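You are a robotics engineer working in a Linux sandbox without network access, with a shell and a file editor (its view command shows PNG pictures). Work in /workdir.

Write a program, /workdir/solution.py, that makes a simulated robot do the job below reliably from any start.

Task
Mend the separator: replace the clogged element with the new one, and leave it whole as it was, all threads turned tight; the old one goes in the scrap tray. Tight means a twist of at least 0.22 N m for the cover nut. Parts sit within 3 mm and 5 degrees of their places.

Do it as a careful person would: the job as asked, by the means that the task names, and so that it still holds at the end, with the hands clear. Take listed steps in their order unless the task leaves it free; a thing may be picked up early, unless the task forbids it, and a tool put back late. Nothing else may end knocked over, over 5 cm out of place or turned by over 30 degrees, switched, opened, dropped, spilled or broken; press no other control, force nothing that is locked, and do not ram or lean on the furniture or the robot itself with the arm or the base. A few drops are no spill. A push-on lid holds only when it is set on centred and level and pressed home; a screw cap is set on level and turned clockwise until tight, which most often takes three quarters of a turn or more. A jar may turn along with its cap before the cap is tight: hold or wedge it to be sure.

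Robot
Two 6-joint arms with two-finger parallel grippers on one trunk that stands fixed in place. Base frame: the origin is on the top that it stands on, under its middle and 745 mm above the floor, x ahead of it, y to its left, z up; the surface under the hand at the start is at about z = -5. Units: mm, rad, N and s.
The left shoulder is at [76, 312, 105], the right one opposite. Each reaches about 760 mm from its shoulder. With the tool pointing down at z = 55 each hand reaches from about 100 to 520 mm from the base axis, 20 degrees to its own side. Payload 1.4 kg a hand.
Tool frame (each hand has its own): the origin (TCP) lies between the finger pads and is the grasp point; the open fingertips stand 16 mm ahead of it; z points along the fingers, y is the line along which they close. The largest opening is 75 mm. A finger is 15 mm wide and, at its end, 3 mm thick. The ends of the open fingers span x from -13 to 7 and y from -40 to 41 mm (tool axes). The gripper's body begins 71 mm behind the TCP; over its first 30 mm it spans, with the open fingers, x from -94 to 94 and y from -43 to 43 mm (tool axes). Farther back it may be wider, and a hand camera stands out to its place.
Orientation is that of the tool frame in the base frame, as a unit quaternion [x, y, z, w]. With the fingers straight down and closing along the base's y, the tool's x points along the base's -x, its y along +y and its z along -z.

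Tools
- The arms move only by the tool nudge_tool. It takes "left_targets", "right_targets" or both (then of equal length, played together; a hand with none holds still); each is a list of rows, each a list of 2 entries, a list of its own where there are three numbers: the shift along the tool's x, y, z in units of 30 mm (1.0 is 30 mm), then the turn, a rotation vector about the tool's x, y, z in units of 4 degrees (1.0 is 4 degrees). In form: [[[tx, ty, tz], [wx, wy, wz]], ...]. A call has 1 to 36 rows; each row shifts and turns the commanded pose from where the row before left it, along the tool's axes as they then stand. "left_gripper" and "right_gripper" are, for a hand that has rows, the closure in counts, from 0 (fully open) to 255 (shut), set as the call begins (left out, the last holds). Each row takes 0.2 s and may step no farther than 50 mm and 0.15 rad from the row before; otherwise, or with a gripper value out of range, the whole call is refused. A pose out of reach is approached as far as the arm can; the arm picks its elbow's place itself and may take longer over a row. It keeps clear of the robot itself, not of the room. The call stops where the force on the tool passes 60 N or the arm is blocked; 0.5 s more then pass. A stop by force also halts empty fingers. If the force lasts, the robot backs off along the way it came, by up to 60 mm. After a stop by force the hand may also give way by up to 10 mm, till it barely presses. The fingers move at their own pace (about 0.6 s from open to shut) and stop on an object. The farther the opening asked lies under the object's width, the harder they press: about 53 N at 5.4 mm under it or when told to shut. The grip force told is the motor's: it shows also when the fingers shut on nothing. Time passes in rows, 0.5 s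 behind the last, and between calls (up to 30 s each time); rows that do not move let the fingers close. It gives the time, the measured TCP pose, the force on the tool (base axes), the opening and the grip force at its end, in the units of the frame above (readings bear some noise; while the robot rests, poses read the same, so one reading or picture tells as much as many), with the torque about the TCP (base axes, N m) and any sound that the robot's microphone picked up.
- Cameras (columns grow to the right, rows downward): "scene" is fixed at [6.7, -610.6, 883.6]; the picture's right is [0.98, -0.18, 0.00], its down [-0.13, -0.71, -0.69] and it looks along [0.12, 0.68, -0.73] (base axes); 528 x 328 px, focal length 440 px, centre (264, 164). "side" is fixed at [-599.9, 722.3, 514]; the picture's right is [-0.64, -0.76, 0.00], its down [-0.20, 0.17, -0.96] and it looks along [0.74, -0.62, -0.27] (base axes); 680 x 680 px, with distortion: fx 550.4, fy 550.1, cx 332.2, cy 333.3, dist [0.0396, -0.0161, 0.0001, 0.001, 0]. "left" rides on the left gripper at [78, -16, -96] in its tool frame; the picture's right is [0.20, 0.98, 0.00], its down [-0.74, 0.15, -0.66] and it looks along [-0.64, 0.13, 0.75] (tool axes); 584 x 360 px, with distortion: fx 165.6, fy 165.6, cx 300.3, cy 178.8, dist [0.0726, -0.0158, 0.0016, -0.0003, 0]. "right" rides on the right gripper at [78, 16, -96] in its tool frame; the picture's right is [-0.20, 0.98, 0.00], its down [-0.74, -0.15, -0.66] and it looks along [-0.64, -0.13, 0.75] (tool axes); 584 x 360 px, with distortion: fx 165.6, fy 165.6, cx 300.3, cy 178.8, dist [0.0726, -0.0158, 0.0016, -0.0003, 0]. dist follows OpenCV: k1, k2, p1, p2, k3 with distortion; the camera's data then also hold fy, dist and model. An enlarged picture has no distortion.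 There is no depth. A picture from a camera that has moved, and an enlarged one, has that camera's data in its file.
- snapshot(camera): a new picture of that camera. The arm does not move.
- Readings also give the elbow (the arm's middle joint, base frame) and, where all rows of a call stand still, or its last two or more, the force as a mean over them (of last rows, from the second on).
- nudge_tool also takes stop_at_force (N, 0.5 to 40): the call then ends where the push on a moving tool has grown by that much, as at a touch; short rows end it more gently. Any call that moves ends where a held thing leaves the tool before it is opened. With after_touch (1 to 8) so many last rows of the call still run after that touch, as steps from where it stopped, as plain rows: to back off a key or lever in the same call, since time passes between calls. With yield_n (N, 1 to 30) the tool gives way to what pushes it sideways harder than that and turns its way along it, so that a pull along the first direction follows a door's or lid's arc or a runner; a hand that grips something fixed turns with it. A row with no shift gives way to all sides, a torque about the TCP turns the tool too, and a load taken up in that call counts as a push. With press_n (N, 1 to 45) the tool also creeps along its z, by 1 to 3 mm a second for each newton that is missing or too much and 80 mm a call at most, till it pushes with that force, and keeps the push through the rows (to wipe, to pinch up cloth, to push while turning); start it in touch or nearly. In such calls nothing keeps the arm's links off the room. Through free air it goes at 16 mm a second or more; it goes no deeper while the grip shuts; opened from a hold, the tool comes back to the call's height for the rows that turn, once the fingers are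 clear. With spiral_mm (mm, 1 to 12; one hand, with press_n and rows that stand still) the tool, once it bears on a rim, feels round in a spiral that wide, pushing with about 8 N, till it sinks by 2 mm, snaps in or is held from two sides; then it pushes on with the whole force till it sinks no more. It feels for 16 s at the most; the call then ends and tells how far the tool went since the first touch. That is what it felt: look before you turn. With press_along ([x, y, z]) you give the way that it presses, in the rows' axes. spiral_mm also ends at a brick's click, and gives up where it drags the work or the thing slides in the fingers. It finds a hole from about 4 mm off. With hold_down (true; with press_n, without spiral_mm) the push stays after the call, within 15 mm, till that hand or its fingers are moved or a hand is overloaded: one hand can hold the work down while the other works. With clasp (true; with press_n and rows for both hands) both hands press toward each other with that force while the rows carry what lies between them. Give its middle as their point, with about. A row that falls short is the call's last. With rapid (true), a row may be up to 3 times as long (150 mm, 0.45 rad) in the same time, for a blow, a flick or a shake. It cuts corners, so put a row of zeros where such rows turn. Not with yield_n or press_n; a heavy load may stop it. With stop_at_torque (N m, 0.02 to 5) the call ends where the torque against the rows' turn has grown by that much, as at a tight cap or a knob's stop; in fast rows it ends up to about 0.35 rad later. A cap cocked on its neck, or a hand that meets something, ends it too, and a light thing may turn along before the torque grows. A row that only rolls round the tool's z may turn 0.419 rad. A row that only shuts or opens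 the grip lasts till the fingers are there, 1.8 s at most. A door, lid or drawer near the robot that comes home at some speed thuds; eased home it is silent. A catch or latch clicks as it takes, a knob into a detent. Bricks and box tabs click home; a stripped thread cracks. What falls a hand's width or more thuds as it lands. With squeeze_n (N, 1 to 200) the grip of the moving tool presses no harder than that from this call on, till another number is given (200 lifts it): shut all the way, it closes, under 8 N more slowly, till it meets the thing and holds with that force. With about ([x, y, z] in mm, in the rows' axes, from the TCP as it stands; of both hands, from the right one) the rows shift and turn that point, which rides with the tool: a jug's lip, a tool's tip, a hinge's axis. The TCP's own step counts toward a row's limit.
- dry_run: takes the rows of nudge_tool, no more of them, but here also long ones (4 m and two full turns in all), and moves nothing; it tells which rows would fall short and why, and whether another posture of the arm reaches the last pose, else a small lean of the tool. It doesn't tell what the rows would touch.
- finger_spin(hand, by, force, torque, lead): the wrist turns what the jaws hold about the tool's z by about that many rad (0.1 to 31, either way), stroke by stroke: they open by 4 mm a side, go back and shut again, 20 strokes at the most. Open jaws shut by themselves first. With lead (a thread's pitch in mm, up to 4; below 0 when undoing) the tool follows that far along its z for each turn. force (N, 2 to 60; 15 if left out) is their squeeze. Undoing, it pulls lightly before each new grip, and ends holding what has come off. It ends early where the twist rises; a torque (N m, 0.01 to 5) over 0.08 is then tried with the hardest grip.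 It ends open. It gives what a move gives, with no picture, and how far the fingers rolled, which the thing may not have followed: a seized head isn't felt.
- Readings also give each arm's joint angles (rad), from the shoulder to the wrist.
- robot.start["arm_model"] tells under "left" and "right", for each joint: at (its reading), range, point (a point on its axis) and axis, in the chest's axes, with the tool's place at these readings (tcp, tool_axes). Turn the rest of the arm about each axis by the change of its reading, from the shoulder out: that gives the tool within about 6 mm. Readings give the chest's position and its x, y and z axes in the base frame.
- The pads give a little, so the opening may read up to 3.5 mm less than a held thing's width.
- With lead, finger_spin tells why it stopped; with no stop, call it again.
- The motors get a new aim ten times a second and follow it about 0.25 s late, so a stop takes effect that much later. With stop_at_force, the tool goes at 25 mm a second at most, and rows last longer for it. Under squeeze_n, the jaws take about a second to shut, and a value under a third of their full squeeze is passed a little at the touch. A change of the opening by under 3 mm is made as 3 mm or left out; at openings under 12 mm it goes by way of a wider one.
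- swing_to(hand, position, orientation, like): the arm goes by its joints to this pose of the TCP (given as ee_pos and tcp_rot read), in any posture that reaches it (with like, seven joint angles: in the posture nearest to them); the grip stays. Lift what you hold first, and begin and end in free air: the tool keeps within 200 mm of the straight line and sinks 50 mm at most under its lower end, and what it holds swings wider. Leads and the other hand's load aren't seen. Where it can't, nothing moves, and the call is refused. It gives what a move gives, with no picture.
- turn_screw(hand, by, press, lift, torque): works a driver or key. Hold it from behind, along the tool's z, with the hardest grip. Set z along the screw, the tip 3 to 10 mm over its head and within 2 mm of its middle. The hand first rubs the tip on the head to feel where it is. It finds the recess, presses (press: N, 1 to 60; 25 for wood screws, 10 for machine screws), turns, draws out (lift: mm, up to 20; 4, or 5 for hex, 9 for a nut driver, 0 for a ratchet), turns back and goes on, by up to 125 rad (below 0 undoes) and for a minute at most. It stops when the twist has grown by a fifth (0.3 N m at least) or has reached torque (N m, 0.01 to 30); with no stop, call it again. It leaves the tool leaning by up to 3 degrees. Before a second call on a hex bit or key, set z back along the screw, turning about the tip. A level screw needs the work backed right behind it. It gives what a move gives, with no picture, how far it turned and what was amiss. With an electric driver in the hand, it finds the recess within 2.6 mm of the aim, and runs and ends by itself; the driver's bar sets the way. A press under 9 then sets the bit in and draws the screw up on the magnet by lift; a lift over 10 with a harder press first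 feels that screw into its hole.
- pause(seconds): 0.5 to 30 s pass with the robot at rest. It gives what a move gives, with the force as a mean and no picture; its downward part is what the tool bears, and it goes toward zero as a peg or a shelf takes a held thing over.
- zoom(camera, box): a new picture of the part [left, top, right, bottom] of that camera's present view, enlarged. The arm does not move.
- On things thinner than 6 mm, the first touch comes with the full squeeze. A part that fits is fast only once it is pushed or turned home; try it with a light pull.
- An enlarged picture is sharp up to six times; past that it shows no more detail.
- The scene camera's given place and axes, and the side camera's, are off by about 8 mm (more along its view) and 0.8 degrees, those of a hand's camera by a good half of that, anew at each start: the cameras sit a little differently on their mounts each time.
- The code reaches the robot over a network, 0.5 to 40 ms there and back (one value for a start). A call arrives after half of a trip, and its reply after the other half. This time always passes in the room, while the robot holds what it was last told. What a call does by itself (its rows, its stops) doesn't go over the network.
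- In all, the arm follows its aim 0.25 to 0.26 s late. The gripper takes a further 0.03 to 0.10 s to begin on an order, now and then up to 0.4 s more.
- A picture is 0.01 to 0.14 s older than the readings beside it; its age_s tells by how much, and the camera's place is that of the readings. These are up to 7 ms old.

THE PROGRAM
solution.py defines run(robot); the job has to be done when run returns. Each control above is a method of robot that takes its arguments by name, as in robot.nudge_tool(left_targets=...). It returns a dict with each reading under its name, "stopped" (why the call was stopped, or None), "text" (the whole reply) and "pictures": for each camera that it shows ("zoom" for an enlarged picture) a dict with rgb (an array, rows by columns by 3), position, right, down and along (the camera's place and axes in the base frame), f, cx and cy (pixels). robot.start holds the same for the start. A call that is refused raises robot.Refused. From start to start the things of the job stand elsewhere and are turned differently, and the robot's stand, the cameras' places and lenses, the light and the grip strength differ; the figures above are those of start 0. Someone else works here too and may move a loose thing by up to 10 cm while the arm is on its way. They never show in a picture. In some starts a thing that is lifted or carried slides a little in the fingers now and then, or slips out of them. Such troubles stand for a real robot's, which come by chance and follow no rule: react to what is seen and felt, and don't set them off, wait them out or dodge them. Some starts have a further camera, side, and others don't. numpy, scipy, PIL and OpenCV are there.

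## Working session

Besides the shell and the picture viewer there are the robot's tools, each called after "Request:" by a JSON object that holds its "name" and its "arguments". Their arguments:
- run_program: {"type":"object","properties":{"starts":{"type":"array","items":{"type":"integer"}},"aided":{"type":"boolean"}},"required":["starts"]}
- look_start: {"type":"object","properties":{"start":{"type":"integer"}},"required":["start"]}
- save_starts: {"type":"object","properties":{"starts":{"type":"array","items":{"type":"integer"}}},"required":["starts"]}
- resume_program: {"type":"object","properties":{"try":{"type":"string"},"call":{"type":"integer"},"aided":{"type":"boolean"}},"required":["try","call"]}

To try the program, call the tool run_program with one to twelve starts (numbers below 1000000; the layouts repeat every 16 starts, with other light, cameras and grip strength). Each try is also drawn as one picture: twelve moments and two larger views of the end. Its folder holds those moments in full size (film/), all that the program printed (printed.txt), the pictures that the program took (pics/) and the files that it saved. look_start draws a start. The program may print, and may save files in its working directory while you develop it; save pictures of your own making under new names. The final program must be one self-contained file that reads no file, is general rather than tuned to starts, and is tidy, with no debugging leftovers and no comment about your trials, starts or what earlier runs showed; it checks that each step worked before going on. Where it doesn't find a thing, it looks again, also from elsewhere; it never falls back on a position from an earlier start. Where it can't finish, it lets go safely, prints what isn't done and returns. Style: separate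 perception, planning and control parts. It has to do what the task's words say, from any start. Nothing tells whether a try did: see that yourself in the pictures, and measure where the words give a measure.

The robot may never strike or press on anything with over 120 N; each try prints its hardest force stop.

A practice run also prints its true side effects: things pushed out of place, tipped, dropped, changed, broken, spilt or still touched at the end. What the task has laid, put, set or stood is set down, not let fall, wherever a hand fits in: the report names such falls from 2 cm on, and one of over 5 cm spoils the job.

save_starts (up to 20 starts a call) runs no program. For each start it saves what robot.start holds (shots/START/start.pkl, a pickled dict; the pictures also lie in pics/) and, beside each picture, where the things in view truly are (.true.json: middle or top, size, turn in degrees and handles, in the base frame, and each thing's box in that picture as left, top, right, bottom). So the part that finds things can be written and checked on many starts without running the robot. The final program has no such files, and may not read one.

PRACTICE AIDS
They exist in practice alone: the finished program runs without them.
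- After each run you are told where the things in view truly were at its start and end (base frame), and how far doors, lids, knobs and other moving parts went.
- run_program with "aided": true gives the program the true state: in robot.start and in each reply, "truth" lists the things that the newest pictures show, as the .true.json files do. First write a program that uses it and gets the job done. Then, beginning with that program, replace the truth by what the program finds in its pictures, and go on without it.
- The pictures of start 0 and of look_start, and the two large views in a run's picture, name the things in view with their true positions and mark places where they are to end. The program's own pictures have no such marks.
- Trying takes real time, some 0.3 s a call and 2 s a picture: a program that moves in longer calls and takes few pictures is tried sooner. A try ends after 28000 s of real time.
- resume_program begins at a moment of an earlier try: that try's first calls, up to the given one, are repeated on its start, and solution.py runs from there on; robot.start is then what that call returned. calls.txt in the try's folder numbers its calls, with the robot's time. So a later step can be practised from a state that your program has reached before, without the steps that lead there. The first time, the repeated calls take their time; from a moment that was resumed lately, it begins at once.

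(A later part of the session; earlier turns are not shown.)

```bash
cd /workdir && cat parts/45_calib.py parts/50_scene.py parts/60_plan.py parts/62_sites.py
```

```text
# =============================================================================
# Perception: self-calibration
# =============================================================================

def features_of(view):
    """Rays, their angular precision and descriptors of the picture's corners, the gripper's left out."""
    sift = cv2.SIFT_create(nfeatures=1200, contrastThreshold=0.012, enable_precise_upscale=True)
    keys, descriptors = sift.detectAndCompute(cv2.cvtColor(view.rgb, cv2.COLOR_RGB2GRAY), None)
    if len(keys) < 2:
        return np.zeros((0, 3)), np.zeros(0), np.zeros((0, 128), np.float32)
    rays = view.rays([key.pt for key in keys])
    blur = 0.35 * np.maximum(1.0, np.array([key.size for key in keys]) / 3) / view.f
    free = ~view.at(view.hand_mask(0.1), np.array([key.pt for key in keys]))
    return rays[free], blur[free], np.sqrt(descriptors / descriptors.sum(axis=1, keepdims=True))[free]


def match_features(first, second):
    """Indices of the features that two pictures have in common."""
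    if min(len(first[0]), len(second[0])) < 20:
        return [], []
    likeness = first[2] @ second[2].T
    rows, partner = np.arange(len(likeness)), likeness.argmax(axis=1)
    best, mutual = likeness[rows, partner], likeness.argmax(axis=0)[partner] == rows
    likeness[rows, partner] = 0
    rows = rows[mutual & (1 - best < 0.65 * (1 - likeness.max(axis=1)))]
    if len(rows) < 15:
        return [], []
    a, b = first[0][rows], second[0][partner[rows]]
    _, agree = cv2.findEssentialMat(a[:, :2] / a[:, 2:], b[:, :2] / b[:, 2:], np.eye(3),
                                    cv2.USAC_MAGSAC, 0.999, 0.008)
    if agree is None or np.count_nonzero(agree) < 12:
        return [], []
    rows = rows[agree.ravel() > 0]
    return rows, partner[rows]


def ray_misses(first, second, rays_a, rays_b):
    """The angle by which each pair of rays from two cameras misses meeting."""
    a, b = rays_a @ first[:3, :3].T, rays_b @ second[:3, :3].T
    base = unit(second[:3, 3] - first[:3, 3])
    across_a, across_b = np.cross(base, a), np.cross(base, b)
    return (across_a * b).sum(axis=1) / np.sqrt(0.5 * (across_a ** 2 + across_b ** 2).sum(axis=1) + 1e-3)


class Calibration:
    """Finds the arm's errors under which the rays of matched features meet and known things stand upright."""

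    SPREAD = np.r_[np.radians([0.01, 1, 1, 3, 3, 3]), 4, 4, 12, np.radians([0.4, 0.4, 0.4, 1.5, 1.5])]
    BACKLASH = np.radians([0.11, 0.15, 0.12, 0.12, 0.1, 0.1])
    UPRIGHT = np.array([20, 20, 20, 1e-4, 1e-4, 0.2])

    def __init__(self, kinematics):
        self.kinematics = kinematics
        self.views, self.angles, self.features, self.pairs, self.sightings = [], [], [], [], {}

    def add(self, view):
        new = features_of(view)
        for index, old in enumerate(self.features):
            a, b = match_features(old, new)
            if len(a):
                self.pairs.append((index, len(self.views), old[0][a], new[0][b], np.hypot(old[1][a], new[1][b])))
        motors = self.kinematics.read.inverse(view.reading)
        self.angles.append(motors + self.kinematics.read.sag(motors))
        self.views.append(view)
        self.features.append(new)

    def add_sighting(self, index, camera, sighting):
        self.sightings[index] = inv(camera) @ sighting.place, sighting.weight

    def cameras(self, errors, backlash):
        kin = self.kinematics
        kin.set_errors(errors)
        return [kin.true.forward(q + kin.offsets + play) @ kin.mount for q, play in zip(self.angles, backlash)]

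    def linearise(self, unknowns):
        """Each camera's pose, and how it moves in its own axes with the unknowns."""
        errors, backlash = unknowns[:14], unknowns[20:].reshape(-1, 6)
        moved = [self.cameras(errors + step, backlash) for step in 1e-5 * np.eye(14)]
        cameras, slopes = self.cameras(errors, backlash), np.zeros((len(self.views), 6, len(unknowns)))
        for i, camera in enumerate(cameras):
            slopes[i, :, :14] = np.array([six_of(inv(camera) @ others[i]) for others in moved]).T / 1e-5
            slopes[i, :, 20 + 6 * i:26 + 6 * i] = slopes[i, :, :6]
        return cameras, slopes

    def ray_equations(self, cameras, slopes, slack):
        nudges = [small_pose(step) for step in 1e-5 * np.eye(6)]
        for i, j, rays_a, rays_b, blur in self.pairs:
            miss = ray_misses(cameras[i], cameras[j], rays_a, rays_b)
            varied = [ray_misses(cameras[i] @ nudge, cameras[j], rays_a, rays_b) for nudge in nudges]
            varied += [ray_misses(cameras[i], cameras[j] @ nudge, rays_a, rays_b) for nudge in nudges]
            slope, weight = (np.array(varied) - miss) / 1e-5, 0.25 / (blur ** 2 + (miss / slack) ** 2)
            yield np.vstack([slopes[i], slopes[j]]), (slope * weight) @ slope.T, -slope @ (weight * miss)

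    def sighting_equations(self, cameras, slopes, place):
        for i, (seen, weight) in self.sightings.items():
            frame = inv(place) @ cameras[i]
            link, miss = -adjoint(frame) @ slopes[i], six_of(frame @ seen)
            link[:, 14:20] = np.eye(6)
            weight = 0.3 * weight / np.sqrt(1 + miss @ weight @ miss / 50)
            yield link, weight, weight @ miss

    def solve(self, place=np.eye(4)):
        """Updates the kinematics. The sighted thing, upright near `place`, levels the frame; its place is returned."""
        spread = np.r_[self.SPREAD, self.UPRIGHT, np.tile(self.BACKLASH, len(self.views))]
        unknowns = np.r_[self.kinematics.errors, np.zeros(len(spread) - 14)]
        for slack in (30, 20, 12, 8, 5, 3, 2, 1.5, 1.5, 1.5):
            cameras, slopes = self.linearise(unknowns)
            equations = list(self.ray_equations(cameras, slopes, slack))
            equations += self.sighting_equations(cameras, slopes, place @ small_pose(unknowns[14:20]))
            normal, pull = np.diag(spread ** -2.0), -unknowns / spread ** 2
            for link, more_normal, more_pull in equations:
                normal, pull = normal + link.T @ more_normal @ link, pull + link.T @ more_pull
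            unknowns = unknowns + np.linalg.solve(normal, pull)
        self.kinematics.set_errors(unknowns[:14])
        for view in self.views:
            view.locate(self.kinematics)
        return place @ small_pose(unknowns[14:20])


class Scene:
    """Where the things stand, as far as it is known."""

    def __init__(self):
        self.places = {}

    @property
    def table(self):
        return self.places[BASE][2, 3] if BASE in self.places else -5.0

    def on_stud(self, height):
        return self.places[BASE][:3, 3] + height * UP

    def height(self, shape):
        return self.places[shape][2, 3] - self.table

    def off_axis(self, place):
        return length((place[:3, 3] - self.on_stud(0))[:2])

    def stack(self):
        """The things that make up the separator just now."""
        return [shape for shape, place in self.places.items() if self.off_axis(place) < 20]

    def separator(self, without=None):
        """The separator as it stands, as one shape."""
        whole = BASE
        for shape in self.stack():
            if shape not in (BASE, without):
                whole = joined(whole, shape, inv(self.places[BASE]) @ self.places[shape])
        return whole

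    def hulls(self, without=()):
        return [apply(place, hull) for shape, place in self.places.items() if shape not in without for hull in shape.hulls]

    def others(self, shape):
        return [(other, place) for other, place in self.places.items() if other is not shape and other.cores]


# =============================================================================
# Planning: free space and paths
# =============================================================================

def arm_spheres(hand, opening, load=()):
    """Spheres that enclose an arm and the points `load` in its hand: link, centre at zero angles, radius."""
    spheres = [(1, 20, 0, z, 42) for z in (70, 120, 170, 220)] + [(2, 20, 0, 264, 50)]
    spheres += [(2, x, 0, 324, 38) for x in (60, 110, 160, 210)]
    spheres += [(3, 265, 0, 324, 42), (3, 265, 0, 285, 38), (3, 325, 0, 250, 42), (4, 265, 0, 250, 36)]
    tool = [(x, y, -67, 20) for x in (-10, -44, -78) for y in (-30, 0, 30)]
    tool += [(-44, 0, z, 36) for z in (-95, -130)] + [(-80, 0, -95, 18)]
    tool += [(x, -SIDE[hand] * y, z, r) for x, y, z, r in ((82, 16, -101, 26), (50, 11, -108, 14), (20, 6, -112, 14))]
    finger = ((2, 2, 11, 6), (0, 3, 0, 8), (-2, 5, -15, 10), (-3, 8, -30, 12), (-4, 11, -47, 14),
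              (-14, 3, -5, 6), (-24, 6, -20, 9), (-33, 10, -38, 14), (-60, 12, -48, 15), (-84, 12, -50, 15))
    tool += [(x, side * (opening / 2 + y), z, r) for x, y, z, r in finger for side in (1, -1)]
    tool = np.array(tool + [(*point, 1) for point in load], float)
    spheres = np.vstack([spheres, np.column_stack([np.full(len(tool), 5), apply(HOME_TCP, tool[:, :3]), tool[:, 3]])])
    return spheres[:, 0].astype(int), spheres[:, 1:4], spheres[:, 4]


def sphere_centres(chain, q, links, centres):
    frames = np.array(chain.frames(q))[links]
    return np.einsum("nij,nj->ni", frames[:, :3, :3], centres) + frames[:, :3, 3]


def robot_hulls(idle, idle_angles):
    """The camera mast, the arms' foot plates and the arm that is not at work."""
    hulls = [prism(56, -20, 50), prism(46, 50, 105), np.vstack([prism(24, 95, 96), prism(24, 0, 1, (-190, 0, 570))])]
    hulls += [box((20, 100), 300 * side + np.array([-105, 105]), (-20, 26)) for side in SIDE.values()]
    hulls.append(prism(55, -120, 50, arm_base(idle.hand)))
    links, centres, radii = arm_spheres(idle.hand, FULL_OPENING)
    corners = sphere_centres(idle.true, idle_angles, links, centres)[:, None] + radii[:, None, None] * box(*[(-1, 1)] * 3)
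    return hulls + [corners[chosen].reshape(-1, 3) for chosen in (links == 1, links == 2, links > 2)]


class Obstacles:
    """Convex bodies on a level table."""

    def __init__(self, table, hulls):
        self.table = table
        faces = [np.unique(ConvexHull(hull).equations.round(4), axis=0) for hull in hulls]
        self.faces = np.vstack(faces)
        self.firsts = np.cumsum([0] + [len(f) for f in faces[:-1]])

    def distance(self, points):
        outside = np.maximum.reduceat(points @ self.faces[:, :3].T + self.faces[:, 3], self.firsts, axis=1)
        return outside.min(axis=1)


class FreeSpace:
    """Tells how well an arm, with its opening and load, keeps off obstacles, itself and its joints' ends."""

    JOINT_RESERVE = 0.03

    def __init__(self, kinematics, obstacles, opening, load=()):
        self.kinematics, self.obstacles, self.hand = kinematics, obstacles, kinematics.hand
        self.links, self.centres, self.radii = arm_spheres(self.hand, opening, load)
        self.wrist = np.argmax(self.links == 4)
        self.random = np.random.default_rng(0)

    def joint_room(self, q):
        motors = q - self.kinematics.offsets
        return min((motors - JOINT_LOW).min(), (JOINT_HIGH - motors).min(), motors[2] + 1.1) - self.JOINT_RESERVE

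    def clearance(self, q, table=True):
        if q is None or self.joint_room(q) < 0:
            return -np.inf
        points = sphere_centres(self.kinematics.true, q, self.links, self.centres)
        if (points[self.wrist] - arm_base(self.hand)) @ around(q[0]) < 45:
            return -np.inf
        room = self.obstacles.distance(points)
        if table:
            room = np.minimum(room, points[:, 2] - self.obstacles.table)
        hand = self.links == 5
        own = np.vstack([points[self.links == 1], arm_base(self.hand), arm_base(self.hand) - 55 * UP])
        room[hand] = np.minimum(room[hand], (length(points[hand, None] - own) - [46, 46, 46, 46, 62, 62]).min(axis=1))
        return (room - self.radii).min()

    def sees(self, q, targets, spare):
        """Whether the camera has the points in view, past the arm and past all obstacles farther than `spare` from them."""
        camera = self.kinematics.true.forward(q) @ self.kinematics.mount
        local, eye = apply(inv(camera), targets), camera[:3, 3]
        if (np.abs(local[:, :2]) > local[:, 2:] * [1.4, 0.92]).any():
            return False
        ends = targets + spare * unit(eye - targets)
        lines = np.vstack(np.linspace(eye + 50 * unit(ends - eye), ends, 20))
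        own = sphere_centres(self.kinematics.true, q, self.links, self.centres)
        return self.obstacles.distance(lines).min() > 5 and (length(lines[:, None] - own) - self.radii).min() > 16

    def passes(self, a, b, margin):
        """Whether the straight way between two sets of joint angles keeps the margin."""
        span = np.abs(b - a) @ [550, 600, 480, 270, 200, 150]
        t = 0.0
        while t < 1:
            room = self.clearance(a + t * (b - a))
            if room < margin:
                return False
            t += (room - margin + 4) / max(span, 1e-6)
        return True

    def path(self, start, goal):
        """Joint angles to go through on the way to `goal`, with as wide a margin as can be had."""
        ends = min(self.clearance(start), self.clearance(goal)) - 1.5
        if self.clearance(goal) > 0 and np.isfinite(ends):
            for margin in sorted({min(ends, wanted) for wanted in (28, 18, 10)}, reverse=True):
                found = self.plain_way(start, goal, margin) or self.grow_trees(start, goal, margin)
                if found:
                    return self.shorten(found, margin)[1:]
        raise Trouble("no free way for the arm")

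    def plain_way(self, start, goal, margin):
        """The straight way, or else the lowest one that goes up, across and down."""
        if self.passes(start, goal, margin):
            return [start, goal]
        chain = self.kinematics.true
        ends = [chain.forward(q) for q in (start, goal)]
        for level in max(tool[2, 3] for tool in ends) + np.arange(0, 150, 35):
            way = [start, *(chain.inverse(raised(tool, level - tool[2, 3])) for tool in ends), goal]
            if all(self.clearance(q) > margin for q in way) and all(self.passes(a, b, margin) for a, b in zip(way, way[1:])):
                return way
        return None

    def grow_trees(self, start, goal, margin):
        trees = [[start]], [[goal]]
        for attempt in range(1500):
            tree, other = trees[attempt % 2], trees[1 - attempt % 2]
            scatter = (0.15 + attempt / 1500) * self.random.normal(size=6) * [0.7, 1, 1, 0.7, 0.5, 0.5]
            sample = start + self.random.random() * (goal - start) + scatter
            branch = min(tree, key=lambda way: length(way[-1] - sample))
            sample = branch[-1] + (sample - branch[-1]) * min(1, 0.4 / length(sample - branch[-1]))
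            if self.clearance(sample) > margin and self.passes(branch[-1], sample, margin):
                tree.append(branch + [sample])
                rest = min(other, key=lambda way: length(way[-1] - sample))
                if self.passes(sample, rest[-1], margin):
                    way = tree[-1] + rest[::-1]
                    return way if way[0] is start else way[::-1]
        return None

    def shorten(self, way, margin):
        short = [way[0]]
        while len(way) > 1:
            reach = next(i for i in range(len(way) - 1, 0, -1) if i == 1 or self.passes(way[0], way[i], margin))
            short, way = short + [way[reach]], way[reach:]
        return short


# =============================================================================
# Planning: where to look from, how to grip and where to put things
# =============================================================================

def viewpoints(space, targets, spare, distances, elevations, count):
    """Joint angles, clearance and camera place of postures from which the hand camera has a free view of the targets."""
    random, kinematics, found = np.random.default_rng(0), space.kinematics, []
    for _ in range(150 * count):
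        elevation = random.uniform(*elevations)
        sight = np.cos(elevation) * around(random.uniform(-np.pi, np.pi)) - np.sin(elevation) * UP
        eye = targets.mean(axis=0) - random.uniform(*distances) * sight
        past_fingers = unit([random.uniform(-0.9, 0.9), random.uniform(-0.65, -0.1), 1.0])
        axes = rot(random.uniform(-np.pi, np.pi) * sight) @ rot(np.pi * unit(past_fingers + sight))
        q = kinematics.true.inverse(pose(eye, axes) @ inv(kinematics.mount))
        room = space.clearance(q)
        if room > 25 and space.joint_room(q) > 0.07 and space.sees(q, targets, spare):
            found.append((q, room, eye))
            if len(found) == count:
                break
    return found


def spread_out(candidates, target, count):
    """Of the viewpoints, a few that look from directions far apart, in the order of the arm's swing."""
    sights, chosen = np.array([unit(eye - target) for _, _, eye in candidates]), [0]
    while len(chosen) < min(count, len(candidates)):
        chosen.append((sights @ sights[chosen].T).max(axis=1).argmin())
    return sorted((candidates[i][0] for i in chosen), key=lambda q: q[0]) if candidates else []


def work_zone(hand, centre):
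    """The room that the working arm needs at the separator."""
    toward = unit((arm_base(hand) - centre) * [1, 1, 0])
    return np.vstack([prism(70, 0, 480, centre), prism(170, 80, 480, centre + 150 * toward), prism(200, -100, 400, arm_base(hand))])


def witness_posts(space, worker, centre):
    """Postures from which the idle arm's camera watches the separator from the side, the best first."""
    targets = centre + np.outer([20, 90, 160, 230], UP)

    def merit(candidate):
        _, room, eye = candidate
        way = eye - targets.mean(axis=0)
        across = abs(np.sin(bearing(way) - bearing(centre - arm_base(worker))))
        return min(room, 70) + 60 * across - 0.1 * length(way) - 40 * unit(way)[2]

    candidates = viewpoints(space, targets, 150, (200, 450), (0.25, 0.85), 120)
    return [q for q, _, _ in sorted(candidates, key=merit, reverse=True)]


@dataclass
class Grip:
    """How a round part is taken: across its axis, `height` above its foot."""
    height: float
    width: float
    opening: float
    squeeze: float
    mass: float
    leans: tuple                # the least, the liked and the greatest angle between tool and axis, in degrees

    def tool(self, place, heading, lean):
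        """The tool's pose for a part at `place`; heading and lean are reckoned in the part's frame."""
        return place @ tool_pose(self.height * UP, heading, lean) @ pose(-PINCH)

    def choices(self):
        """The leans to choose from, each with its drawback, the liked one first."""
        least, liked, greatest = self.leans
        leans = sorted(range(least, greatest + 1, 8), key=lambda lean: abs(lean - liked))
        return [(np.radians(lean), 0.25 * min(abs(lean - liked), 40)) for lean in leans]


ELEMENT_GRIP = Grip(58.0, 57.0, 75.0, 20.0, 0.08, (10, 50, 66))
GRIPS = {NUT: Grip(16.5, 38.0, 54.0, 25.0, 0.03, (8, 40, 64)), COVER: Grip(111.0, 35.0, 60.0, 35.0, 0.18, (24, 56, 72)),
         OLD: ELEMENT_GRIP, NEW: ELEMENT_GRIP}


@dataclass
class Site:
    """A pose where a part is taken or put. The hand comes and goes by way of the point `rise` above."""
    space: FreeSpace
    grip: Grip
    place: np.ndarray
    rise: float

    BEST = 47.0

    def merit(self, tool):
        space, room, joint_room = self.space, 35.0, 0.2
        for height in (0, self.rise, self.rise / 2):
            q = space.kinematics.true.inverse(raised(tool, height))
            if space.clearance(q) < 1:
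                return -np.inf
            room, joint_room = min(room, space.clearance(q, table=False)), min(joint_room, space.joint_room(q))
        return room + 60 * joint_room - 6 * (abs(q[4]) + abs(q[5]))

    def tools(self, lean):
        """Merit and pose of the tool for all headings that work, the best first."""
        tools = [self.grip.tool(self.place, heading, lean) for heading in np.arange(40) * np.pi / 20]
        rated = sorted(((self.merit(tool), tool) for tool in tools), key=lambda item: -item[0])
        return [item for item in rated if np.isfinite(item[0])]


def plan_transfer(source, goal, allowed=lambda tool: True):
    """Merit and tool pose for the best way to take a part at one site so that it can be put at the other."""
    best = -np.inf, None
    for lean, drawback in source.grip.choices():
        if 2 * Site.BEST - drawback > best[0]:
            ends = [next((item for item in site.tools(lean) if allowed(item[1])), (-np.inf, None)) for site in (source, goal)]
            best = max(best, (ends[0][0] + ends[1][0] - drawback, ends[0][1]), key=lambda item: item[0])
    return best


def plan_strokes(space, place):
    """The lean, and the first and last heading, of the widest swing that the hand can give the nut."""
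    grip, best = GRIPS[NUT], (0.4, None)
    headings = bearing(place - arm_base(space.hand)) + np.radians(np.arange(-78, 79, 3))

    def is_free(tool):
        postures = [space.kinematics.true.inverse(raised(tool, height)) for height in (0, 40)]
        return all(space.clearance(q) > 18 and space.joint_room(q) > 0.03 for q in postures)

    for lean, drawback in grip.choices():
        for free, run in itertools.groupby(headings, key=lambda heading: is_free(grip.tool(pose(place), heading, lean))):
            run = list(run)
            if free and run[-1] - run[0] - 0.05 * drawback > best[0]:
                best = run[-1] - run[0] - 0.05 * drawback, (lean, run[0], run[-1])
    if best[1] is None:
        raise Trouble("no room to turn the nut")
    return best[1]


def free_spots(space, radius, known_table, reserved, near):
    """Merit and place of free spots on the table, the best first. The table is known to reach the points `known_table`."""
    edges = ConvexHull(known_table[:, :2]).equations
    low, high = known_table.min(axis=0), known_table.max(axis=0)
    spots = box(np.arange(low[0], high[0], 15), np.arange(low[1], high[1], 15), (space.obstacles.table,))
    reach = length((spots - arm_base(space.hand))[:, :2])
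    inside = -(spots[:, :2] @ edges[:, :2].T + edges[:, 2]).max(axis=1) - radius
    free = np.min([body.distance(spots + z * UP) for body in (space.obstacles, reserved) for z in (5, 60, 120)], axis=0) - radius
    merits = np.minimum(free, 60) + 0.3 * np.minimum(inside, 60) - 0.05 * length(spots - near) - 0.05 * abs(reach - 350)
    merits[(inside < 0) | (free < 12) | (reach < 170) | (reach > 570)] = -np.inf
    while np.isfinite(merits.max()):
        spot = spots[merits.argmax()]
        yield merits.max(), spot
        merits[length(spots - spot) < 40] = -np.inf
```

```bash
cd /workdir && cat parts/70_arm.py parts/75_cell.py
```

```text
# =============================================================================
# Control: the arm and its camera
# =============================================================================

class Arm:
    """Moves one arm to true poses, making up for its calibration and for the friction and droop of its soft joints."""

    ROWS_PER_CALL = 36
    FRICTION = np.radians([0.1, 0.25, 0.3, 0.25, 0.2, 0.25])
    GIVE_PER_NM = 1 / np.array([80, 80, 80, 9, 9, 9])

    def __init__(self, robot, hand):
        self.robot, self.hand, self.reply = robot, hand, robot.start
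        self.kinematics = Kinematics(hand, robot.start)
        self.lens = robot.start["pictures"][hand]
        self.payload = 0.0
        self.take_up(self.reading)

    def take_up(self, aim):
        """Goes on from a commanded pose that the robot has set itself."""
        self.aim = aim
        self.wanted = self.led = self.kinematics.read.inverse(aim)
        self.droop, self.trend = np.zeros(6), np.zeros(6)

    @property
    def reading(self):
        return read_pose(self.reply, self.hand)

    @property
    def motors(self):
        return self.kinematics.read.inverse(self.reading)

    @property
    def tool(self):
        """Where the tool truly is."""
        return self.kinematics.true_pose(self.reading)

    @property
    def angles(self):
        return self.kinematics.true_angles(self.wanted)

    @property
    def target(self):
        """Where the tool is meant to be."""
        return self.kinematics.true.forward(self.angles)

    @property
    def opening(self):
        return self.reply[self.hand + "_gripper_width"]

    @property
    def twist(self):
        """The torque that resists a clockwise turn about the vertical."""
        return self.reply[self.hand + "_ft_torque"][2]

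    def rows(self, aims):
        moves = [six_of(inv(before) @ after) for before, after in zip([self.aim] + aims, aims)]
        return {self.hand + "_targets": [[(move[:3] / 30).tolist(), (np.degrees(move[3:]) / 4).tolist()] for move in moves]}

    def send(self, aims, **options):
        """Plays commanded poses, one a row."""
        aims = [part for pair in zip([self.aim] + aims, aims) for part in steps_between(*pair, 45, 0.145)]
        for first in range(0, len(aims), self.ROWS_PER_CALL):
            batch = aims[first:first + self.ROWS_PER_CALL]
            self.command("nudge_tool", batch[-1], **self.rows(batch), **options)

    def command(self, control, aim, **arguments):
        try:
            self.reply = getattr(self.robot, control)(**arguments)
        except self.robot.Refused as refusal:
            self.wanted = self.motors
            raise Refusal(f"a move was refused: {refusal}")
        self.aim = aim
        if self.reply["stopped"]:
            self.take_up(self.reading)
            raise Stopped(self.reply["stopped"])

    def swing(self, aim, **options):
        """An absolute move through free air; after it the commanded pose is known exactly."""
        orientation = Rotation.from_matrix(aim[:3, :3]).as_quat().tolist()
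        self.command("swing_to", aim, hand=self.hand, position=aim[:3, 3].tolist(), orientation=orientation, **options)

    def resync(self):
        """Clears what relative moves and corrections have added to the commanded pose."""
        self.droop = np.zeros(6)
        with contextlib.suppress(Refusal):
            self.swing(self.aim_at(self.angles), like=self.reply[self.hand + "_joint angles"])

    def may_reach(self, tool):
        """Asks the robot whether it would let the tool take this pose."""
        aim = self.kinematics.read.forward(self.kinematics.motor_angles(self.kinematics.true.inverse(tool)))
        return "no clear posture" not in self.robot.dry_run(**self.rows([aim]))["text"]

    def open(self, opening):
        if abs(opening - self.opening) > 2:
            self.send([self.aim] * 2, **{self.hand + "_gripper": int(round(255 * (1 - opening / FULL_OPENING)))})

    def shut(self, squeeze):
        self.send([self.aim] * 5, squeeze_n=squeeze, **{self.hand + "_gripper": 255})

    def aim_at(self, q):
        """Makes `q` the next target, and returns the pose to command for it."""
        read = self.kinematics.read
        self.wanted = self.kinematics.motor_angles(q)
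        led = self.wanted + self.droop - self.GIVE_PER_NM * read.torques(q, [(5, self.payload, HOME_TCP[:3, 3])])
        self.trend, self.led = np.clip(self.trend + (led - self.led) / 0.004, -1, 1), led
        return read.forward(np.clip(led + self.FRICTION * self.trend, JOINT_LOW, JOINT_HIGH))

    def follow(self, tools, **options):
        postures = [self.kinematics.true.inverse(tool) for tool in tools]
        if any(q is None for q in postures):
            raise Trouble("a pose is out of reach")
        self.send([self.aim_at(q) for q in postures], **options)

    def line(self, goal):
        self.follow(steps_between(self.target, goal, 12, 0.08))

    def sweep(self, goal):
        """Goes straight in joint space, easing in and out."""
        start = self.angles
        for count in itertools.count(1):
            shares = np.arange(count + 1) / count
            shares -= 0.6 * np.sin(2 * np.pi * shares) / (2 * np.pi)
            tools = [self.kinematics.true.forward(start + t * (goal - start)) for t in shares]
            if (np.array([apart(a, b) for a, b in zip(tools, tools[1:])]) < [32, 0.125]).all():
                return self.follow(tools[1:])

    def travel(self, space, goal):
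        way = space.path(self.angles, goal)
        if np.abs(self.wanted - self.motors + self.droop).max() > 0.012:
            self.resync()
        for q in way:
            self.sweep(q)

    def learn_droop(self):
        self.droop = np.clip(self.droop + 0.5 * (self.wanted - self.motors), -0.1, 0.1)

    def glide(self, goal, step, lag):
        """Goes straight in short, corrected steps. Returns False where the tool is held back by more than `lag`."""
        way = unit((goal - self.target)[:3, 3])
        for tool in steps_between(self.target, goal, step, 0.05):
            self.learn_droop()
            self.follow([tool])
            if (tool - self.tool)[:3, 3] @ way > lag:
                return False
        return True

    def settle(self, goal, tolerance, point=(0, 0, 0)):
        """Goes to a goal in free air and corrects the aim till `point` of the tool frame rests there."""
        self.line(goal)
        for _ in range(5):
            if length(apply(goal, point) - apply(self.tool, point)) < tolerance and apart(goal, self.tool)[1] < 0.012 * tolerance:
                break
            self.learn_droop()
            self.follow([goal])

    def relax(self):
        """Stays where the tool is, neither pushing nor carrying."""
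        self.payload, self.led, self.trend = 0.0, self.motors + self.droop, np.zeros(6)
        self.follow([self.tool])

    def look(self, points=None):
        """A picture enlarged on the given points, or a wide one."""
        size = np.array(self.lens["rgb"].shape[1::-1])
        low, high = np.zeros(2), size
        if points is not None:
            local = apply(inv(self.tool @ self.kinematics.mount), points)
            pixels = [self.lens["cx"], self.lens["cy"]] + self.lens["f"] * local[:, :2] / np.maximum(local[:, 2:], 10.0)
            low, high = np.clip([pixels.min(axis=0), pixels.max(axis=0)], 0, size)
            half = size / 2 * np.clip(((high - low + 8) / size).max(), 1 / 6, 1)
            middle = np.clip((low + high) / 2, half, size - half)
            low, high = middle - half, middle + half
        reply = self.robot.zoom(camera=self.hand, box=[int(round(v)) for v in (*low, *high)])
        return View(reply["pictures"]["zoom"], self.kinematics, self.opening)


SURVEY = [(0.0, -0.1, -0.25, -0.12, 0.85, -1.5), (0.0, -0.5, -0.05, -0.45, 0.0, 0.0), (0.1, -0.5, 0.0, -0.12, -0.85, 1.5),
          (0.1, 0.3, -0.7, -0.12, -0.95, 1.3), (0.55, 0.2, -0.7, -0.4, -0.6, -0.6), (0.6, -0.15, -0.2, -0.12, -0.85, 1.5),
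          (0.7, -0.8, 0.05, -0.15, 0.0, 0.0), (1.0, -0.5, 0.05, -0.12, -0.8, 1.7), (1.05, 0.25, -0.75, -0.12, -0.5, 1.2),
          (1.2, -0.3, -0.2, -0.3, 0.0, 0.0), (1.4, -0.6, 0.05, -0.4, 0.7, 0.6), (1.5, 0.3, -0.7, -0.12, 0.95, -1.3),
          (1.5, -0.45, 0.0, -0.12, 0.85, -1.5), (0.8, -0.1, -0.25, -0.12, 0.85, -1.7)]
RAISED = np.array([0.0, -0.5, 0.0, -0.2, 0.0, 0.0])


class Cell:
    """The two arms in their scene: one works, and the other holds its camera on the separator."""

    def __init__(self, robot):
        self.arm, self.witness = Arm(robot, "right"), Arm(robot, "left")
        self.scene, self.watching = Scene(), False

    def space(self, opening=FULL_OPENING, load=(), without=()):
        hulls = robot_hulls(self.witness.kinematics, self.witness.angles) + self.scene.hulls(without)
        return FreeSpace(self.arm.kinematics, Obstacles(self.scene.table, hulls), opening, load)

    def raise_arms(self):
        for arm in (self.witness, self.arm):
            arm.sweep(arm.angles + [0, -0.3, -0.3, 0, 0, 0])
            arm.swing(arm.kinematics.read.forward(np.r_[arm.motors[0], RAISED[1:]]))
            arm.take_up(arm.aim)
        self.witness.sweep(np.r_[1.2, RAISED[1:]])

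    def survey(self):
        """Calibrates the working arm and finds the things on the table."""
        arm, places, calibration = self.arm, self.scene.places, Calibration(self.arm.kinematics)
        for q in SURVEY:
            arm.sweep(np.array(q))
            calibration.add(arm.look())
        calibration.solve()
        for shape in (BASE, NEW, TRAY, LEAFLET):
            place = search(shape, pose([300, -50, self.scene.table]), 480, calibration.views, shape.symmetry)
            places[shape] = fit(shape, place, calibration.views, doubt_of(3, 5, 0, 0.03)).place
        for shape, height in ((OLD, SEAT), (COVER, SEAT), (NUT, NUT_SEAT)):
            places[shape] = raised(places[BASE], height)
        self.measure_separator(calibration)
        for shape in (NEW, TRAY, LEAFLET):
            places[shape][2, 3] = self.scene.table
            places[shape] = fit(shape, places[shape], calibration.views, doubt_of(4, 0, 0, 0.02)).place

    def measure_separator(self, calibration):
        """Looks at the separator from close by, which also sharpens the calibration where the work is done."""
        arm, scene, places = self.arm, self.scene, self.scene.places
        middle, space, details = scene.on_stud(70), self.space(), {}
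        candidates = [c for c in viewpoints(space, middle + np.outer([-60, 0, 70], UP), 90, (190, 300), (0.5, 1.1), 100) if c[1] > 40]
        for q in spread_out(candidates, middle, 7):
            arm.travel(space, q)
            calibration.add(arm.look())
            view = details[len(calibration.views) - 1] = arm.look(np.vstack(scene.hulls((NEW, TRAY, LEAFLET))))
            view.shift(places[BASE] @ inv(fit(BASE, places[BASE], [view], doubt_of(4, 4, 0.02, 0.02), scene.others(BASE)).place))
        nut = inv(places[BASE]) @ fit(NUT, raised(places[NUT], 1), list(details.values()), doubt_of(0, 2.5, 0, 0.6)).place
        whole, element = joined(BASE, NUT, nut), [(OLD, places[OLD])]
        for index, view in details.items():
            calibration.add_sighting(index, view.camera, fit(whole, places[BASE], [view], doubt_of(2, 2, 0.015, 0.015), element))
        base = calibration.solve(places[BASE])
        places.update({BASE: base, OLD: raised(base, SEAT), COVER: raised(base, SEAT), NUT: base @ nut})

    def post_witness(self):
        """Brings the idle arm's camera to the separator's side, if there is room, and finds where it then is."""
        scene, witness = self.scene, self.witness
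        self.arm.travel(self.space(), np.r_[0.3, RAISED[1:]])
        centre, base = scene.on_stud(0), scene.places[BASE]
        hulls = robot_hulls(self.arm.kinematics, self.arm.angles) + scene.hulls() + [work_zone(self.arm.hand, centre)]
        space = FreeSpace(witness.kinematics, Obstacles(scene.table, hulls), FULL_OPENING)
        for q in witness_posts(space, self.arm.hand, centre)[:3]:
            witness.travel(space, q)
            self.watching = self.anchor_witness()
            if self.watching:
                return

    def anchor_witness(self):
        scene, kinematics = self.scene, self.witness.kinematics
        centre, base = scene.on_stud(0), scene.places[BASE]
        for margin, doubt in ((40, doubt_of(15, 15, 0.04, 0.04)), (5, doubt_of(4, 4, 0.02, 0.02))):
            view = self.witness.look(np.vstack([prism(95 + margin, -margin, 10, centre), prism(25 + margin, 170, 185 + margin, centre)]))
            sighting = fit(scene.separator(), base, [view], doubt)
            kinematics.anchor(view.reading, base @ inv(sighting.place) @ view.camera)
        return sighting.score > 0.3
```

```bash
cd /workdir && cat parts/80_job.py dev/dbg.py dev/e8.py dev/mock.py dev/ed.py
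```

```text
CLEAR = STUD_TIP + 22


class Job(Cell):
    def __init__(self, robot):
        super().__init__(robot)
        self.held, self.grip = None, None

    @property
    def heading(self):
        return heading_of(self.arm.target)

    def go(self, tool):
        load = apply(self.grip, np.vstack(self.held.hulls)) if self.held else ()
        self.arm.travel(self.space(self.arm.opening, load), self.arm.kinematics.true.inverse(tool))

    def site(self, shape, place):
        scene, grip = self.scene, GRIPS[shape]
        if scene.off_axis(place) < 20:
            return Site(self.space(grip.opening, without=scene.stack()), grip, place, max(CLEAR + scene.table - place[2, 3], 35))
        return Site(self.space(grip.opening, without=[shape]), grip, place, 35 + shape.height - grip.height)

    def register(self, view, shape, guess):
        """Corrects where a picture was taken from by the separator in it. Returns whether that shows."""
        base = self.scene.places[BASE]
        sighting = fit(self.scene.separator(shape), base, [view], doubt_of(1.5, 1.5), [(shape, guess)])
        if sighting.score > 0.15:
            view.shift(base @ inv(sighting.place))
        return sighting.score > 0.15

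    def sight(self, shape, guess, doubt):
        """Measures a part that is before or between the fingers."""
        arm, scene = self.arm, self.scene
        frame = apply(guess, prism(shape.radius + 10, -12, shape.height + 10))
        at_stud = scene.off_axis(guess) < 40
        if at_stud:
            frame = np.vstack([frame, prism(35, 110, STUD_TIP + 5, scene.on_stud(0))])
        views = [a.look(frame).between_fingers(arm.tool, arm.opening) for a in ([arm, self.witness] if at_stud and self.watching else [arm])]
        if at_stud:
            views = [view for view in views if self.register(view, shape, guess) or view is views[0]]
        for widening in (1, 3):
            sighting = fit(shape, guess, views, widening * doubt, scene.others(shape))
            if sighting.score > 0.25:
                return sighting.place
        raise Trouble(f"the {shape.name} is not where it should be")

    def take(self, shape, goal):
        arm, grip, source = self.arm, GRIPS[shape], self.site(shape, self.scene.places[shape])
        planned = plan_transfer(source, self.site(shape, goal), arm.may_reach)[1]
        if planned is None:
            raise Trouble(f"no way to move the {shape.name}")
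        arm.open(grip.opening)
        self.go(raised(planned, 35 + shape.height - grip.height))
        for height in (10, 0):
            place = self.scene.places[shape] = self.sight(shape, self.scene.places[shape], doubt_of(2, 1, 0, 0.3))
            arm.settle(pose((place - source.place)[:3, 3] + height * UP) @ planned, 1.2 + height / 7)
        arm.shut(grip.squeeze)
        if abs(arm.opening - grip.width) > 3.5:
            raise Trouble(f"the fingers missed the {shape.name}")
        self.hold(shape)
        self.lift(source.rise)

    def hold(self, shape):
        self.held, self.grip = shape, inv(self.arm.tool) @ self.scene.places.pop(shape)
        self.arm.payload = GRIPS[shape].mass

    def regard(self):
        doubt = adjoint(inv(self.grip)) @ np.diag([2, 1.5, 2, 0.01, 0.04, 0.01])
        self.grip = inv(self.arm.tool) @ self.sight(self.held, self.arm.tool @ self.grip, doubt)
        return self.arm.tool @ self.grip

    def tool_for(self, place, heading):
        """The tool pose that has the held part upright at `place`."""
        tool = inv(self.grip)
        return pose(place, rot((heading - heading_of(tool)) * UP)) @ tool

    def carry(self, goal):
        """Brings the held part over its goal."""
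        site, axis = self.site(self.held, goal), self.grip[:3, 2]
        for _, tool in site.tools(np.arctan2(-axis[0], -axis[2])):
            if self.arm.may_reach(tool):
                self.go(self.tool_for(goal[:3, 3] + site.rise * UP, heading_of(tool)))
                return self.regard()
        raise Trouble(f"no way to put the {self.held.name} there")

    def lift(self, rise):
        start = self.arm.target
        for height, step in ((12, 5), (rise, 12)):
            if not self.arm.glide(raised(start, height), step, 25):
                raise Trouble(f"the {self.held.name} does not come up")
        self.regard()

    def lower(self, place):
        """Lowers the held part till it bears on something, and returns how far above `place` that is."""
        arm, tool = self.arm, self.tool_for(place, self.heading)
        if arm.glide(raised(tool, 5), 9, 7):
            arm.glide(raised(tool, -14), 2.5, 4)
        return (arm.tool - tool)[2, 3]

    def let_go(self):
        arm, shape = self.arm, self.held
        arm.relax()
        place = self.scene.places[shape] = arm.tool @ self.grip
        self.held = None
        arm.open(GRIPS[shape].opening)
        arm.line(raised(arm.target, 35 + shape.height - GRIPS[shape].height))
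        self.scene.places[shape] = self.sight(shape, pose(place[:3, 3]), doubt_of(2, 1.5, 0, 0.5))

    def put(self, goal):
        self.carry(goal)
        if self.lower(goal[:3, 3]) > 8:
            raise Trouble(f"something is in the way of the {self.held.name}")
        self.let_go()

    def centre(self, height):
        """Brings the held part upright onto the stud's axis."""
        goal, heading = self.scene.on_stud(height), self.heading
        for _ in range(4):
            self.arm.settle(self.tool_for(goal, heading), 0.9, self.grip[:3, 3])
            place = self.regard()
            if self.scene.off_axis(place) < 1.3 and tilt_of(place) < 0.03:
                break

    def mount(self, gates, seat):
        """Puts the held part onto the stud, centring it above each height where it has to enter something."""
        shape, scene = self.held, self.scene
        self.carry(pose(scene.on_stud(seat)))
        for height in gates:
            if not self.arm.glide(self.tool_for(scene.on_stud(height + 8), self.heading), 10, 9):
                raise Trouble(f"the {shape.name} catches on the stud")
            self.centre(height + 8)
        if self.lower(scene.on_stud(seat)) > 3:
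            raise Trouble(f"the {shape.name} does not go home")

    def parking(self, shape):
        scene = self.scene
        eye = (self.witness.tool @ self.witness.kinematics.mount)[:3, 3]
        zones = [np.vstack([prism(20, 100, 200, scene.on_stud(0)), eye])]
        stud = pose(scene.on_stud(SEAT))
        for other, place in [(OLD, stud), (OLD, raised(scene.places[TRAY], TRAY_FLOOR))] + [(s, p) for s, p in scene.places.items() if s in GRIPS and s not in scene.stack()]:
            tool = plan_transfer(self.site(other, place), self.site(other, pose(scene.on_stud(THREAD_START)) if other is NUT else stud))[1]
            if tool is not None:
                zones.append(apply(tool, box((-90, 100), (-45, 45), (-125, -75))))
        feet = np.vstack(scene.hulls() + [box((20, 100), (-400, 400), (0,)), prism(50, 0, 1)])
        source, best = self.site(shape, scene.places[shape]), (-np.inf, None)
        for merit, spot in itertools.islice(free_spots(self.space(), shape.radius, feet, Obstacles(scene.table, zones), scene.on_stud(0)), 8):
            merit += plan_transfer(source, self.site(shape, pose(spot)))[0]
            if merit > best[0]:
                best = merit, pose(spot)
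        if best[1] is None:
            raise Trouble(f"no free spot for the {shape.name}")
        return best[1]

    def arc(self, heading, rise=0.0, rest=0, **options):
        start, centre = self.arm.target, self.scene.on_stud(0)
        turn = wrap(heading - self.heading)
        count = 1 + int(max(abs(turn) / 0.135, abs(rise) / 4))
        shares = np.minimum(np.arange(1, count + rest + 1) / count, 1)
        self.arm.follow([raised(swivel(centre, t * turn) @ start, t * rise) for t in shares], **options)

    def nut_height(self):
        place = self.scene.places[NUT] = self.sight(NUT, self.scene.places[NUT], doubt_of(0.7, 2, 0, 0.5))
        return place[2, 3] - self.scene.table

    def come_to_nut(self):
        """Brings the open fingers round the nut, and returns the headings between which the hand can turn it."""
        arm, scene, grip = self.arm, self.scene, GRIPS[NUT]
        self.lean, first, last = plan_strokes(self.space(grip.opening, without=scene.stack()), scene.on_stud(NUT_SEAT))
        arm.open(grip.opening)
        self.go(self.nut_tool(scene.height(NUT) + 38, (first + last) / 2))
        arm.settle(self.nut_tool(self.nut_height() + 1, self.heading), 2.0)
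        return first, last

    def nut_tool(self, height, heading):
        return GRIPS[NUT].tool(pose(self.scene.on_stud(height)), heading, self.lean)

    def regrip_nut(self, height, heading, squeeze):
        arm, grip = self.arm, GRIPS[NUT]
        arm.open(grip.opening)
        turn = wrap(heading - self.heading)
        arm.follow([self.nut_tool(height + 1, heading - t * turn) for t in np.linspace(1, 0, 2 + int(abs(turn) / 0.135))])
        if length((arm.target - arm.tool)[:3, 3]) > 2.2:
            arm.settle(arm.target, 1.5)
        arm.shut(squeeze)
        if abs(arm.opening - grip.width) > 3.5:
            raise Trouble("the fingers missed the nut")

    def unscrew(self):
        arm, scene, grip = self.arm, self.scene, GRIPS[NUT]
        first, last = self.come_to_nut()
        lead, height = PITCH * (last - first) / (2 * np.pi), scene.height(NUT)
        for stroke in range(90):
            self.regrip_nut(height, first, 50 if height < NUT_SEAT + 2 else grip.squeeze)
            low = arm.tool[2, 3]
            self.arc(last, 6 if height > NUT_SEAT + 6 else lead)
            free = arm.tool[2, 3] - low > 2.5
            height += arm.tool[2, 3] - low if free else lead
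            scene.places[NUT][2, 3] = scene.table + height
            if free or stroke % 5 == 1:
                height = self.nut_height()
            if free:
                break
        else:
            raise Trouble("the nut does not come off")
        self.hold(NUT)
        self.lift(CLEAR - height)

    def tighten(self):
        arm, scene = self.arm, self.scene
        first, last = self.come_to_nut()
        lead, height = PITCH * (last - first) / (2 * np.pi), scene.height(NUT)
        for stroke in range(90):
            self.regrip_nut(height, last, 25)
            try:
                self.arc(first, -1, stop_at_torque=0.25)
            except Stopped:
                break
            height -= lead
            scene.places[NUT][2, 3] = scene.table + height
            if stroke % 5 == 3:
                height = self.nut_height()
        height = self.nut_height()
        for _ in range(2):
            self.regrip_nut(height, last, 35)
            for heading in np.arange(last - 0.06, first, -0.06):
                self.arc(heading, rest=3)
                if arm.twist > 0.5:
                    break
            arm.relax()
        arm.open(GRIPS[NUT].opening)
        arm.line(raised(arm.target, 38))
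        self.nut_height()

    def remove_nut(self):
        goal = self.parking(NUT)
        self.unscrew()
        self.put(goal)

    def remove_cover(self):
        goal = self.parking(COVER)
        self.take(COVER, goal)
        self.put(goal)

    def remove_old(self):
        goal = raised(self.scene.places[TRAY], TRAY_FLOOR)
        self.take(OLD, goal)
        self.put(goal)

    def fit_new(self):
        self.take(NEW, pose(self.scene.on_stud(SEAT)))
        self.mount([STUD_TIP], SEAT)
        self.let_go()

    def fit_cover(self):
        self.take(COVER, pose(self.scene.on_stud(SEAT)))
        self.mount([ELEMENT_TOP, 76], SEAT)
        self.let_go()

    def fit_nut(self):
        self.take(NUT, pose(self.scene.on_stud(THREAD_START)))
        self.mount([STUD_TIP], THREAD_START)
        self.let_go()


import pickle,time,os,traceback
np.set_printoptions(precision=2,suppress=True,linewidth=170)
def pe(e): return np.r_[np.degrees(e[:6]),e[6:9],np.degrees(e[9:])]
def p6(T): s=six_of(T); return np.r_[s[:3],np.degrees(s[3:])].round(1)
LOG=[];VIEWS=[];NOTE=open('note.txt','w');CALLS=[0]
def note(*a): print(*a,file=NOTE,flush=True)
_command,_look=Arm.command,Arm.look
def command(self,control,aim,**o):
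    CALLS[0]+=1; T=self.target; import sys; f=sys._getframe(1); names=[]
    while f and len(names)<7: names.append(f.f_code.co_name); f=f.f_back
    try: _command(self,control,aim,**o)
    except Trouble as e: note('STOP',CALLS[0],self.reply['clock'],str(e)[:90],names); raise
    finally: LOG.append(dict(hand=self.hand,aim=aim,target=T,who=names,call=CALLS[0],payload=self.payload,trend=self.trend.copy(),droop=self.droop.copy(),tool=self.tool,r={k:v for k,v in self.reply.items() if k!='pictures'}))
def look(self,points=None):
    CALLS[0]+=1; v=_look(self,points); v.hand=self.hand; v.log=len(LOG)-1; v.index=len(VIEWS)
    VIEWS.append(dict({k:x for k,x in v.__dict__.items() if k not in('edge_maps','covered','rgb','smooth')},png=cv2.imencode('.jpg',v.rgb,[cv2.IMWRITE_JPEG_QUALITY,93,cv2.IMWRITE_JPEG_SAMPLING_FACTOR,cv2.IMWRITE_JPEG_SAMPLING_FACTOR_444])[1])); return v
Arm.command,Arm.look=command,look
def dump(cell,**more):
    V=VIEWS; import resource; note("rss",resource.getrusage(0).ru_maxrss//1024,"cpu",time.process_time())
    pickle.dump(dict(fits=FITS,log=LOG,views=V,errors={a.hand:a.kinematics.errors for a in (cell.arm,cell.witness)},mounts={a.hand:a.kinematics.given_mount for a in (cell.arm,cell.witness)},places={s.name:p for s,p in cell.scene.places.items()},**more),open('d.pkl','wb'))
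SHAPES={s.name:s for s in (NEW,OLD,COVER,NUT,BASE,TRAY,LEAFLET)}
def save_state(cell,name):
    pickle.dump(dict(call=CALLS[0],held=cell.held and cell.held.name,grip=cell.grip,arms=[(a.kinematics.errors,a.kinematics.given_mount,{k:v for k,v in a.__dict__.items() if k in('aim','wanted','led','droop','trend','payload')},dict(a.lens,rgb=np.zeros(a.lens['rgb'].shape[:2]+(0,)))) for a in (cell.arm,cell.witness)],places={s.name:p for s,p in cell.scene.places.items()}),open(name+'.state','wb')); note('STATE',name,'call',CALLS[0],max(a.reply['clock'] for a in (cell.arm,cell.witness)))
def load_state(robot,path,cls):
    S=pickle.load(open(path,'rb')); robot.start['pictures']={h:s[3] for h,s in zip(('right','left'),S['arms'])}; cell=cls(robot); CALLS[0]=S['call']
    for a,s in zip((cell.arm,cell.witness),S['arms']):
        a.kinematics.given_mount=s[1]; a.kinematics.set_errors(s[0]); a.__dict__.update(s[2])
    cell.scene.places={SHAPES[k]:p for k,p in S['places'].items()}; cell.held=SHAPES.get(S.get("held")); cell.grip=S.get("grip"); return cell
_fit=fit; FITS=[]
def fit(shape,guess,views,doubt,others=()):
    s=_fit(shape,guess,views,doubt,others); FITS.append(dict(shape=shape.name if shape in SHAPES.values() else shape.__dict__,guess=guess,views=[v.index for v in views],cams=[v.camera for v in views],covered=[np.packbits(v.covered) for v in views[:3]],doubt=doubt,others=[(o.name,p) for o,p in others],place=s.place,score=s.score))
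    r=CELL[0].arm.reply; B=CELL[0].scene.places.get(BASE,np.eye(4))
    note(len(FITS)-1,shape.name[:7],''.join(v.hand[0] for v in views[:3]),(s.place-B)[:3,3].round(1),np.degrees(s.place[:2,2]).round(1),'d',(s.place-guess)[:3,3].round(1),'s%.2f'%s.score,r.get('right_gripper_width'),r.get('clock')); return s
CELL=[]; _init=Cell.__init__
def init(self,robot): _init(self,robot); CELL[:]=[self]
Cell.__init__=init
def run(robot):
    c=Job(robot); a=c.arm
    try:
        c.raise_arms(); c.survey(); a.travel(c.space(),np.r_[0.6,RAISED[1:]]); c.post_witness()
        for step in (c.remove_nut,c.remove_cover,c.remove_old,c.fit_new,c.fit_cover,c.fit_nut,c.tighten):
            save_state(c,step.__name__); step()
        print('done')
    except Trouble as e:
        print('trouble',e); note(traceback.format_exc()); save_state(c,'end')
    finally: dump(c)
"""planning check with a perfect robot"""
import lib,traceback
from lib import *
class Robot:
    class Refused(Exception): pass
    def __init__(s,n):
        s.start=pickle.load(open(f'/workdir/shots/{n}/start.pkl','rb')); s.r={k:v for k,v in s.start.items() if k!='pictures'}; s.r['stopped']=None; s.T={h:read_pose(s.start,h) for h in SIDE}; s.t=0; s.calls=0; s.dry=0
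    def rep(s):
        s.calls+=1
        for h,T in s.T.items(): s.r[h+'_ee_pos']=T[:3,3].copy(); s.r[h+'_tcp_rot']=Rotation.from_matrix(T[:3,:3]).as_quat()
        return dict(s.r)
    def nudge_tool(s,**o):
        s.r['stopped']=None
        for h in SIDE:
            for t,w in o.get(h+'_targets',[]): s.T[h]=s.T[h]@small_pose(np.r_[np.array(t)*30,np.radians(w)*4]); s.t+=.2
            if h+'_gripper' in o:
                g=o[h+'_gripper']; s.r[h+'_gripper_width']=75*(1-g/255) if g<255 else min((length(apply(p,GRIPS[k].height*UP)-s.job.arm.tool[:3,3]),GRIPS[k].width) for k,p in s.job.scene.places.items() if k in GRIPS)[1]
        s.t+=.5; s.r['right_ft_torque']=[0,0,.6]
        if 'stop_at_torque' in o and s.job.scene.height(NUT)<155.5: s.r['stopped']='torque'
        return s.rep()
    def swing_to(s,hand,position,orientation,like=None): s.T[hand]=pose(position,Rotation.from_quat(orientation).as_matrix()); return s.rep()
    def dry_run(s,**o): s.dry+=1; return {'text':''}
def layout(n):
    T={t['name']:t for f in glob.glob(f'/workdir/shots/{n}/pics/*.true.json') for t in json.load(open(f))['things']}
    P={SHAPES[k]:true_pose(t) for k,t in T.items() if k in SHAPES}; P[BASE]=raised(P[COVER],-43); P[OLD]=P[COVER].copy(); P[NUT]=raised(P[BASE],156); return P
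def make(n,seed=0):
    R=Robot(n); c=R.job=Job(R); rng=np.random.default_rng(seed*100+n)
    c.raise_arms(); c.arm.sweep(np.array(SURVEY[-1]))
    if seed: c.arm.kinematics.set_errors(np.r_[np.radians(rng.normal(size=6)*[0,.7,.7,2,2,2]),np.zeros(8)])
    sh=pose(np.r_[rng.normal(size=2)*6*(seed>0),0]); c.scene.places={k:sh@p for k,p in layout(n).items()}
    c.sight=lambda shape,guess,doubt:guess.copy(); c.anchor_witness=lambda:True
    def lower(place): c.arm.line(c.tool_for(place,c.heading)); return 0
    c.lower=lower
    return R,c
def trial(a):
    n,seed=a; R,c=make(n,seed); t=time.process_time(); out=[f'{n}/{seed}']; S=c.scene
    shut=c.arm.shut; hold=c.hold; let=c.let_go
    def desc(shape):
        T=c.arm.tool; sp=c.space(GRIPS[shape].opening,without=S.stack()+[shape]); q=c.arm.angles
        return '%d/%d c%d j%.2f'%(np.degrees(np.arccos(-T[2,2])),np.degrees(wrap(heading_of(T)-bearing(T[:3,3]-arm_base('right')))),max(-99,min(99,sp.clearance(q,False))),sp.joint_room(q))
    c.hold=lambda shape:(out.append('| '+shape.name[:3]+' '+desc(shape)),hold(shape))
    c.let_go=lambda:(out.append('> '+desc(c.held)),let())
    try:
        c.post_witness(); e=(c.witness.tool@c.witness.kinematics.mount)[:3,3]-S.on_stud(125); out.append('W%d d%d a%d e%d'%(c.watching,length(e),np.degrees(wrap(bearing(e)-bearing(S.on_stud(0)-arm_base('right')))),np.degrees(np.arcsin(unit(e)[2]))))
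        out.append(str(np.degrees(np.array(plan_strokes(c.space(54,without=S.stack()),S.on_stud(155)))-np.array([0,1,1])*bearing(S.on_stud(0)-arm_base('right'))).round()))
        for step in (c.remove_nut,c.remove_cover,c.remove_old,c.fit_new,c.fit_cover,c.fit_nut,c.tighten):
            step()
            if step==c.remove_cover: out.append(str(S.places[NUT][:2,3].round())+str(S.places[COVER][:2,3].round())+'\n    ')
    except Trouble as e: out.append('TROUBLE '+str(e)+' '+'/'.join(f.name for f in traceback.extract_tb(e.__traceback__)))
    return ' '.join(out)+' t%d calls%d dry%d cpu%.0f'%(R.t,R.calls,R.dry,time.process_time()-t)
if __name__=='__main__':
    from multiprocessing import Pool
    for r in Pool(2).imap(trial,[(n,int(sys.argv[1])) for n in (map(int,sys.argv[2:]) if sys.argv[2:] else range(16))]): print(r)
def sub(p,*pairs):
    p='/workdir/'+p; s=open(p).read()
    for a,b in zip(pairs[::2],pairs[1::2]):
        if isinstance(a,tuple): i=s.index(a[0]); j=s.index(a[1],i+1) if a[1] else len(s); s=s[:i]+b+s[j:]
        else:
            assert a in s,a
            s=s.replace(a,b)
    open(p,'w').write(s)
```

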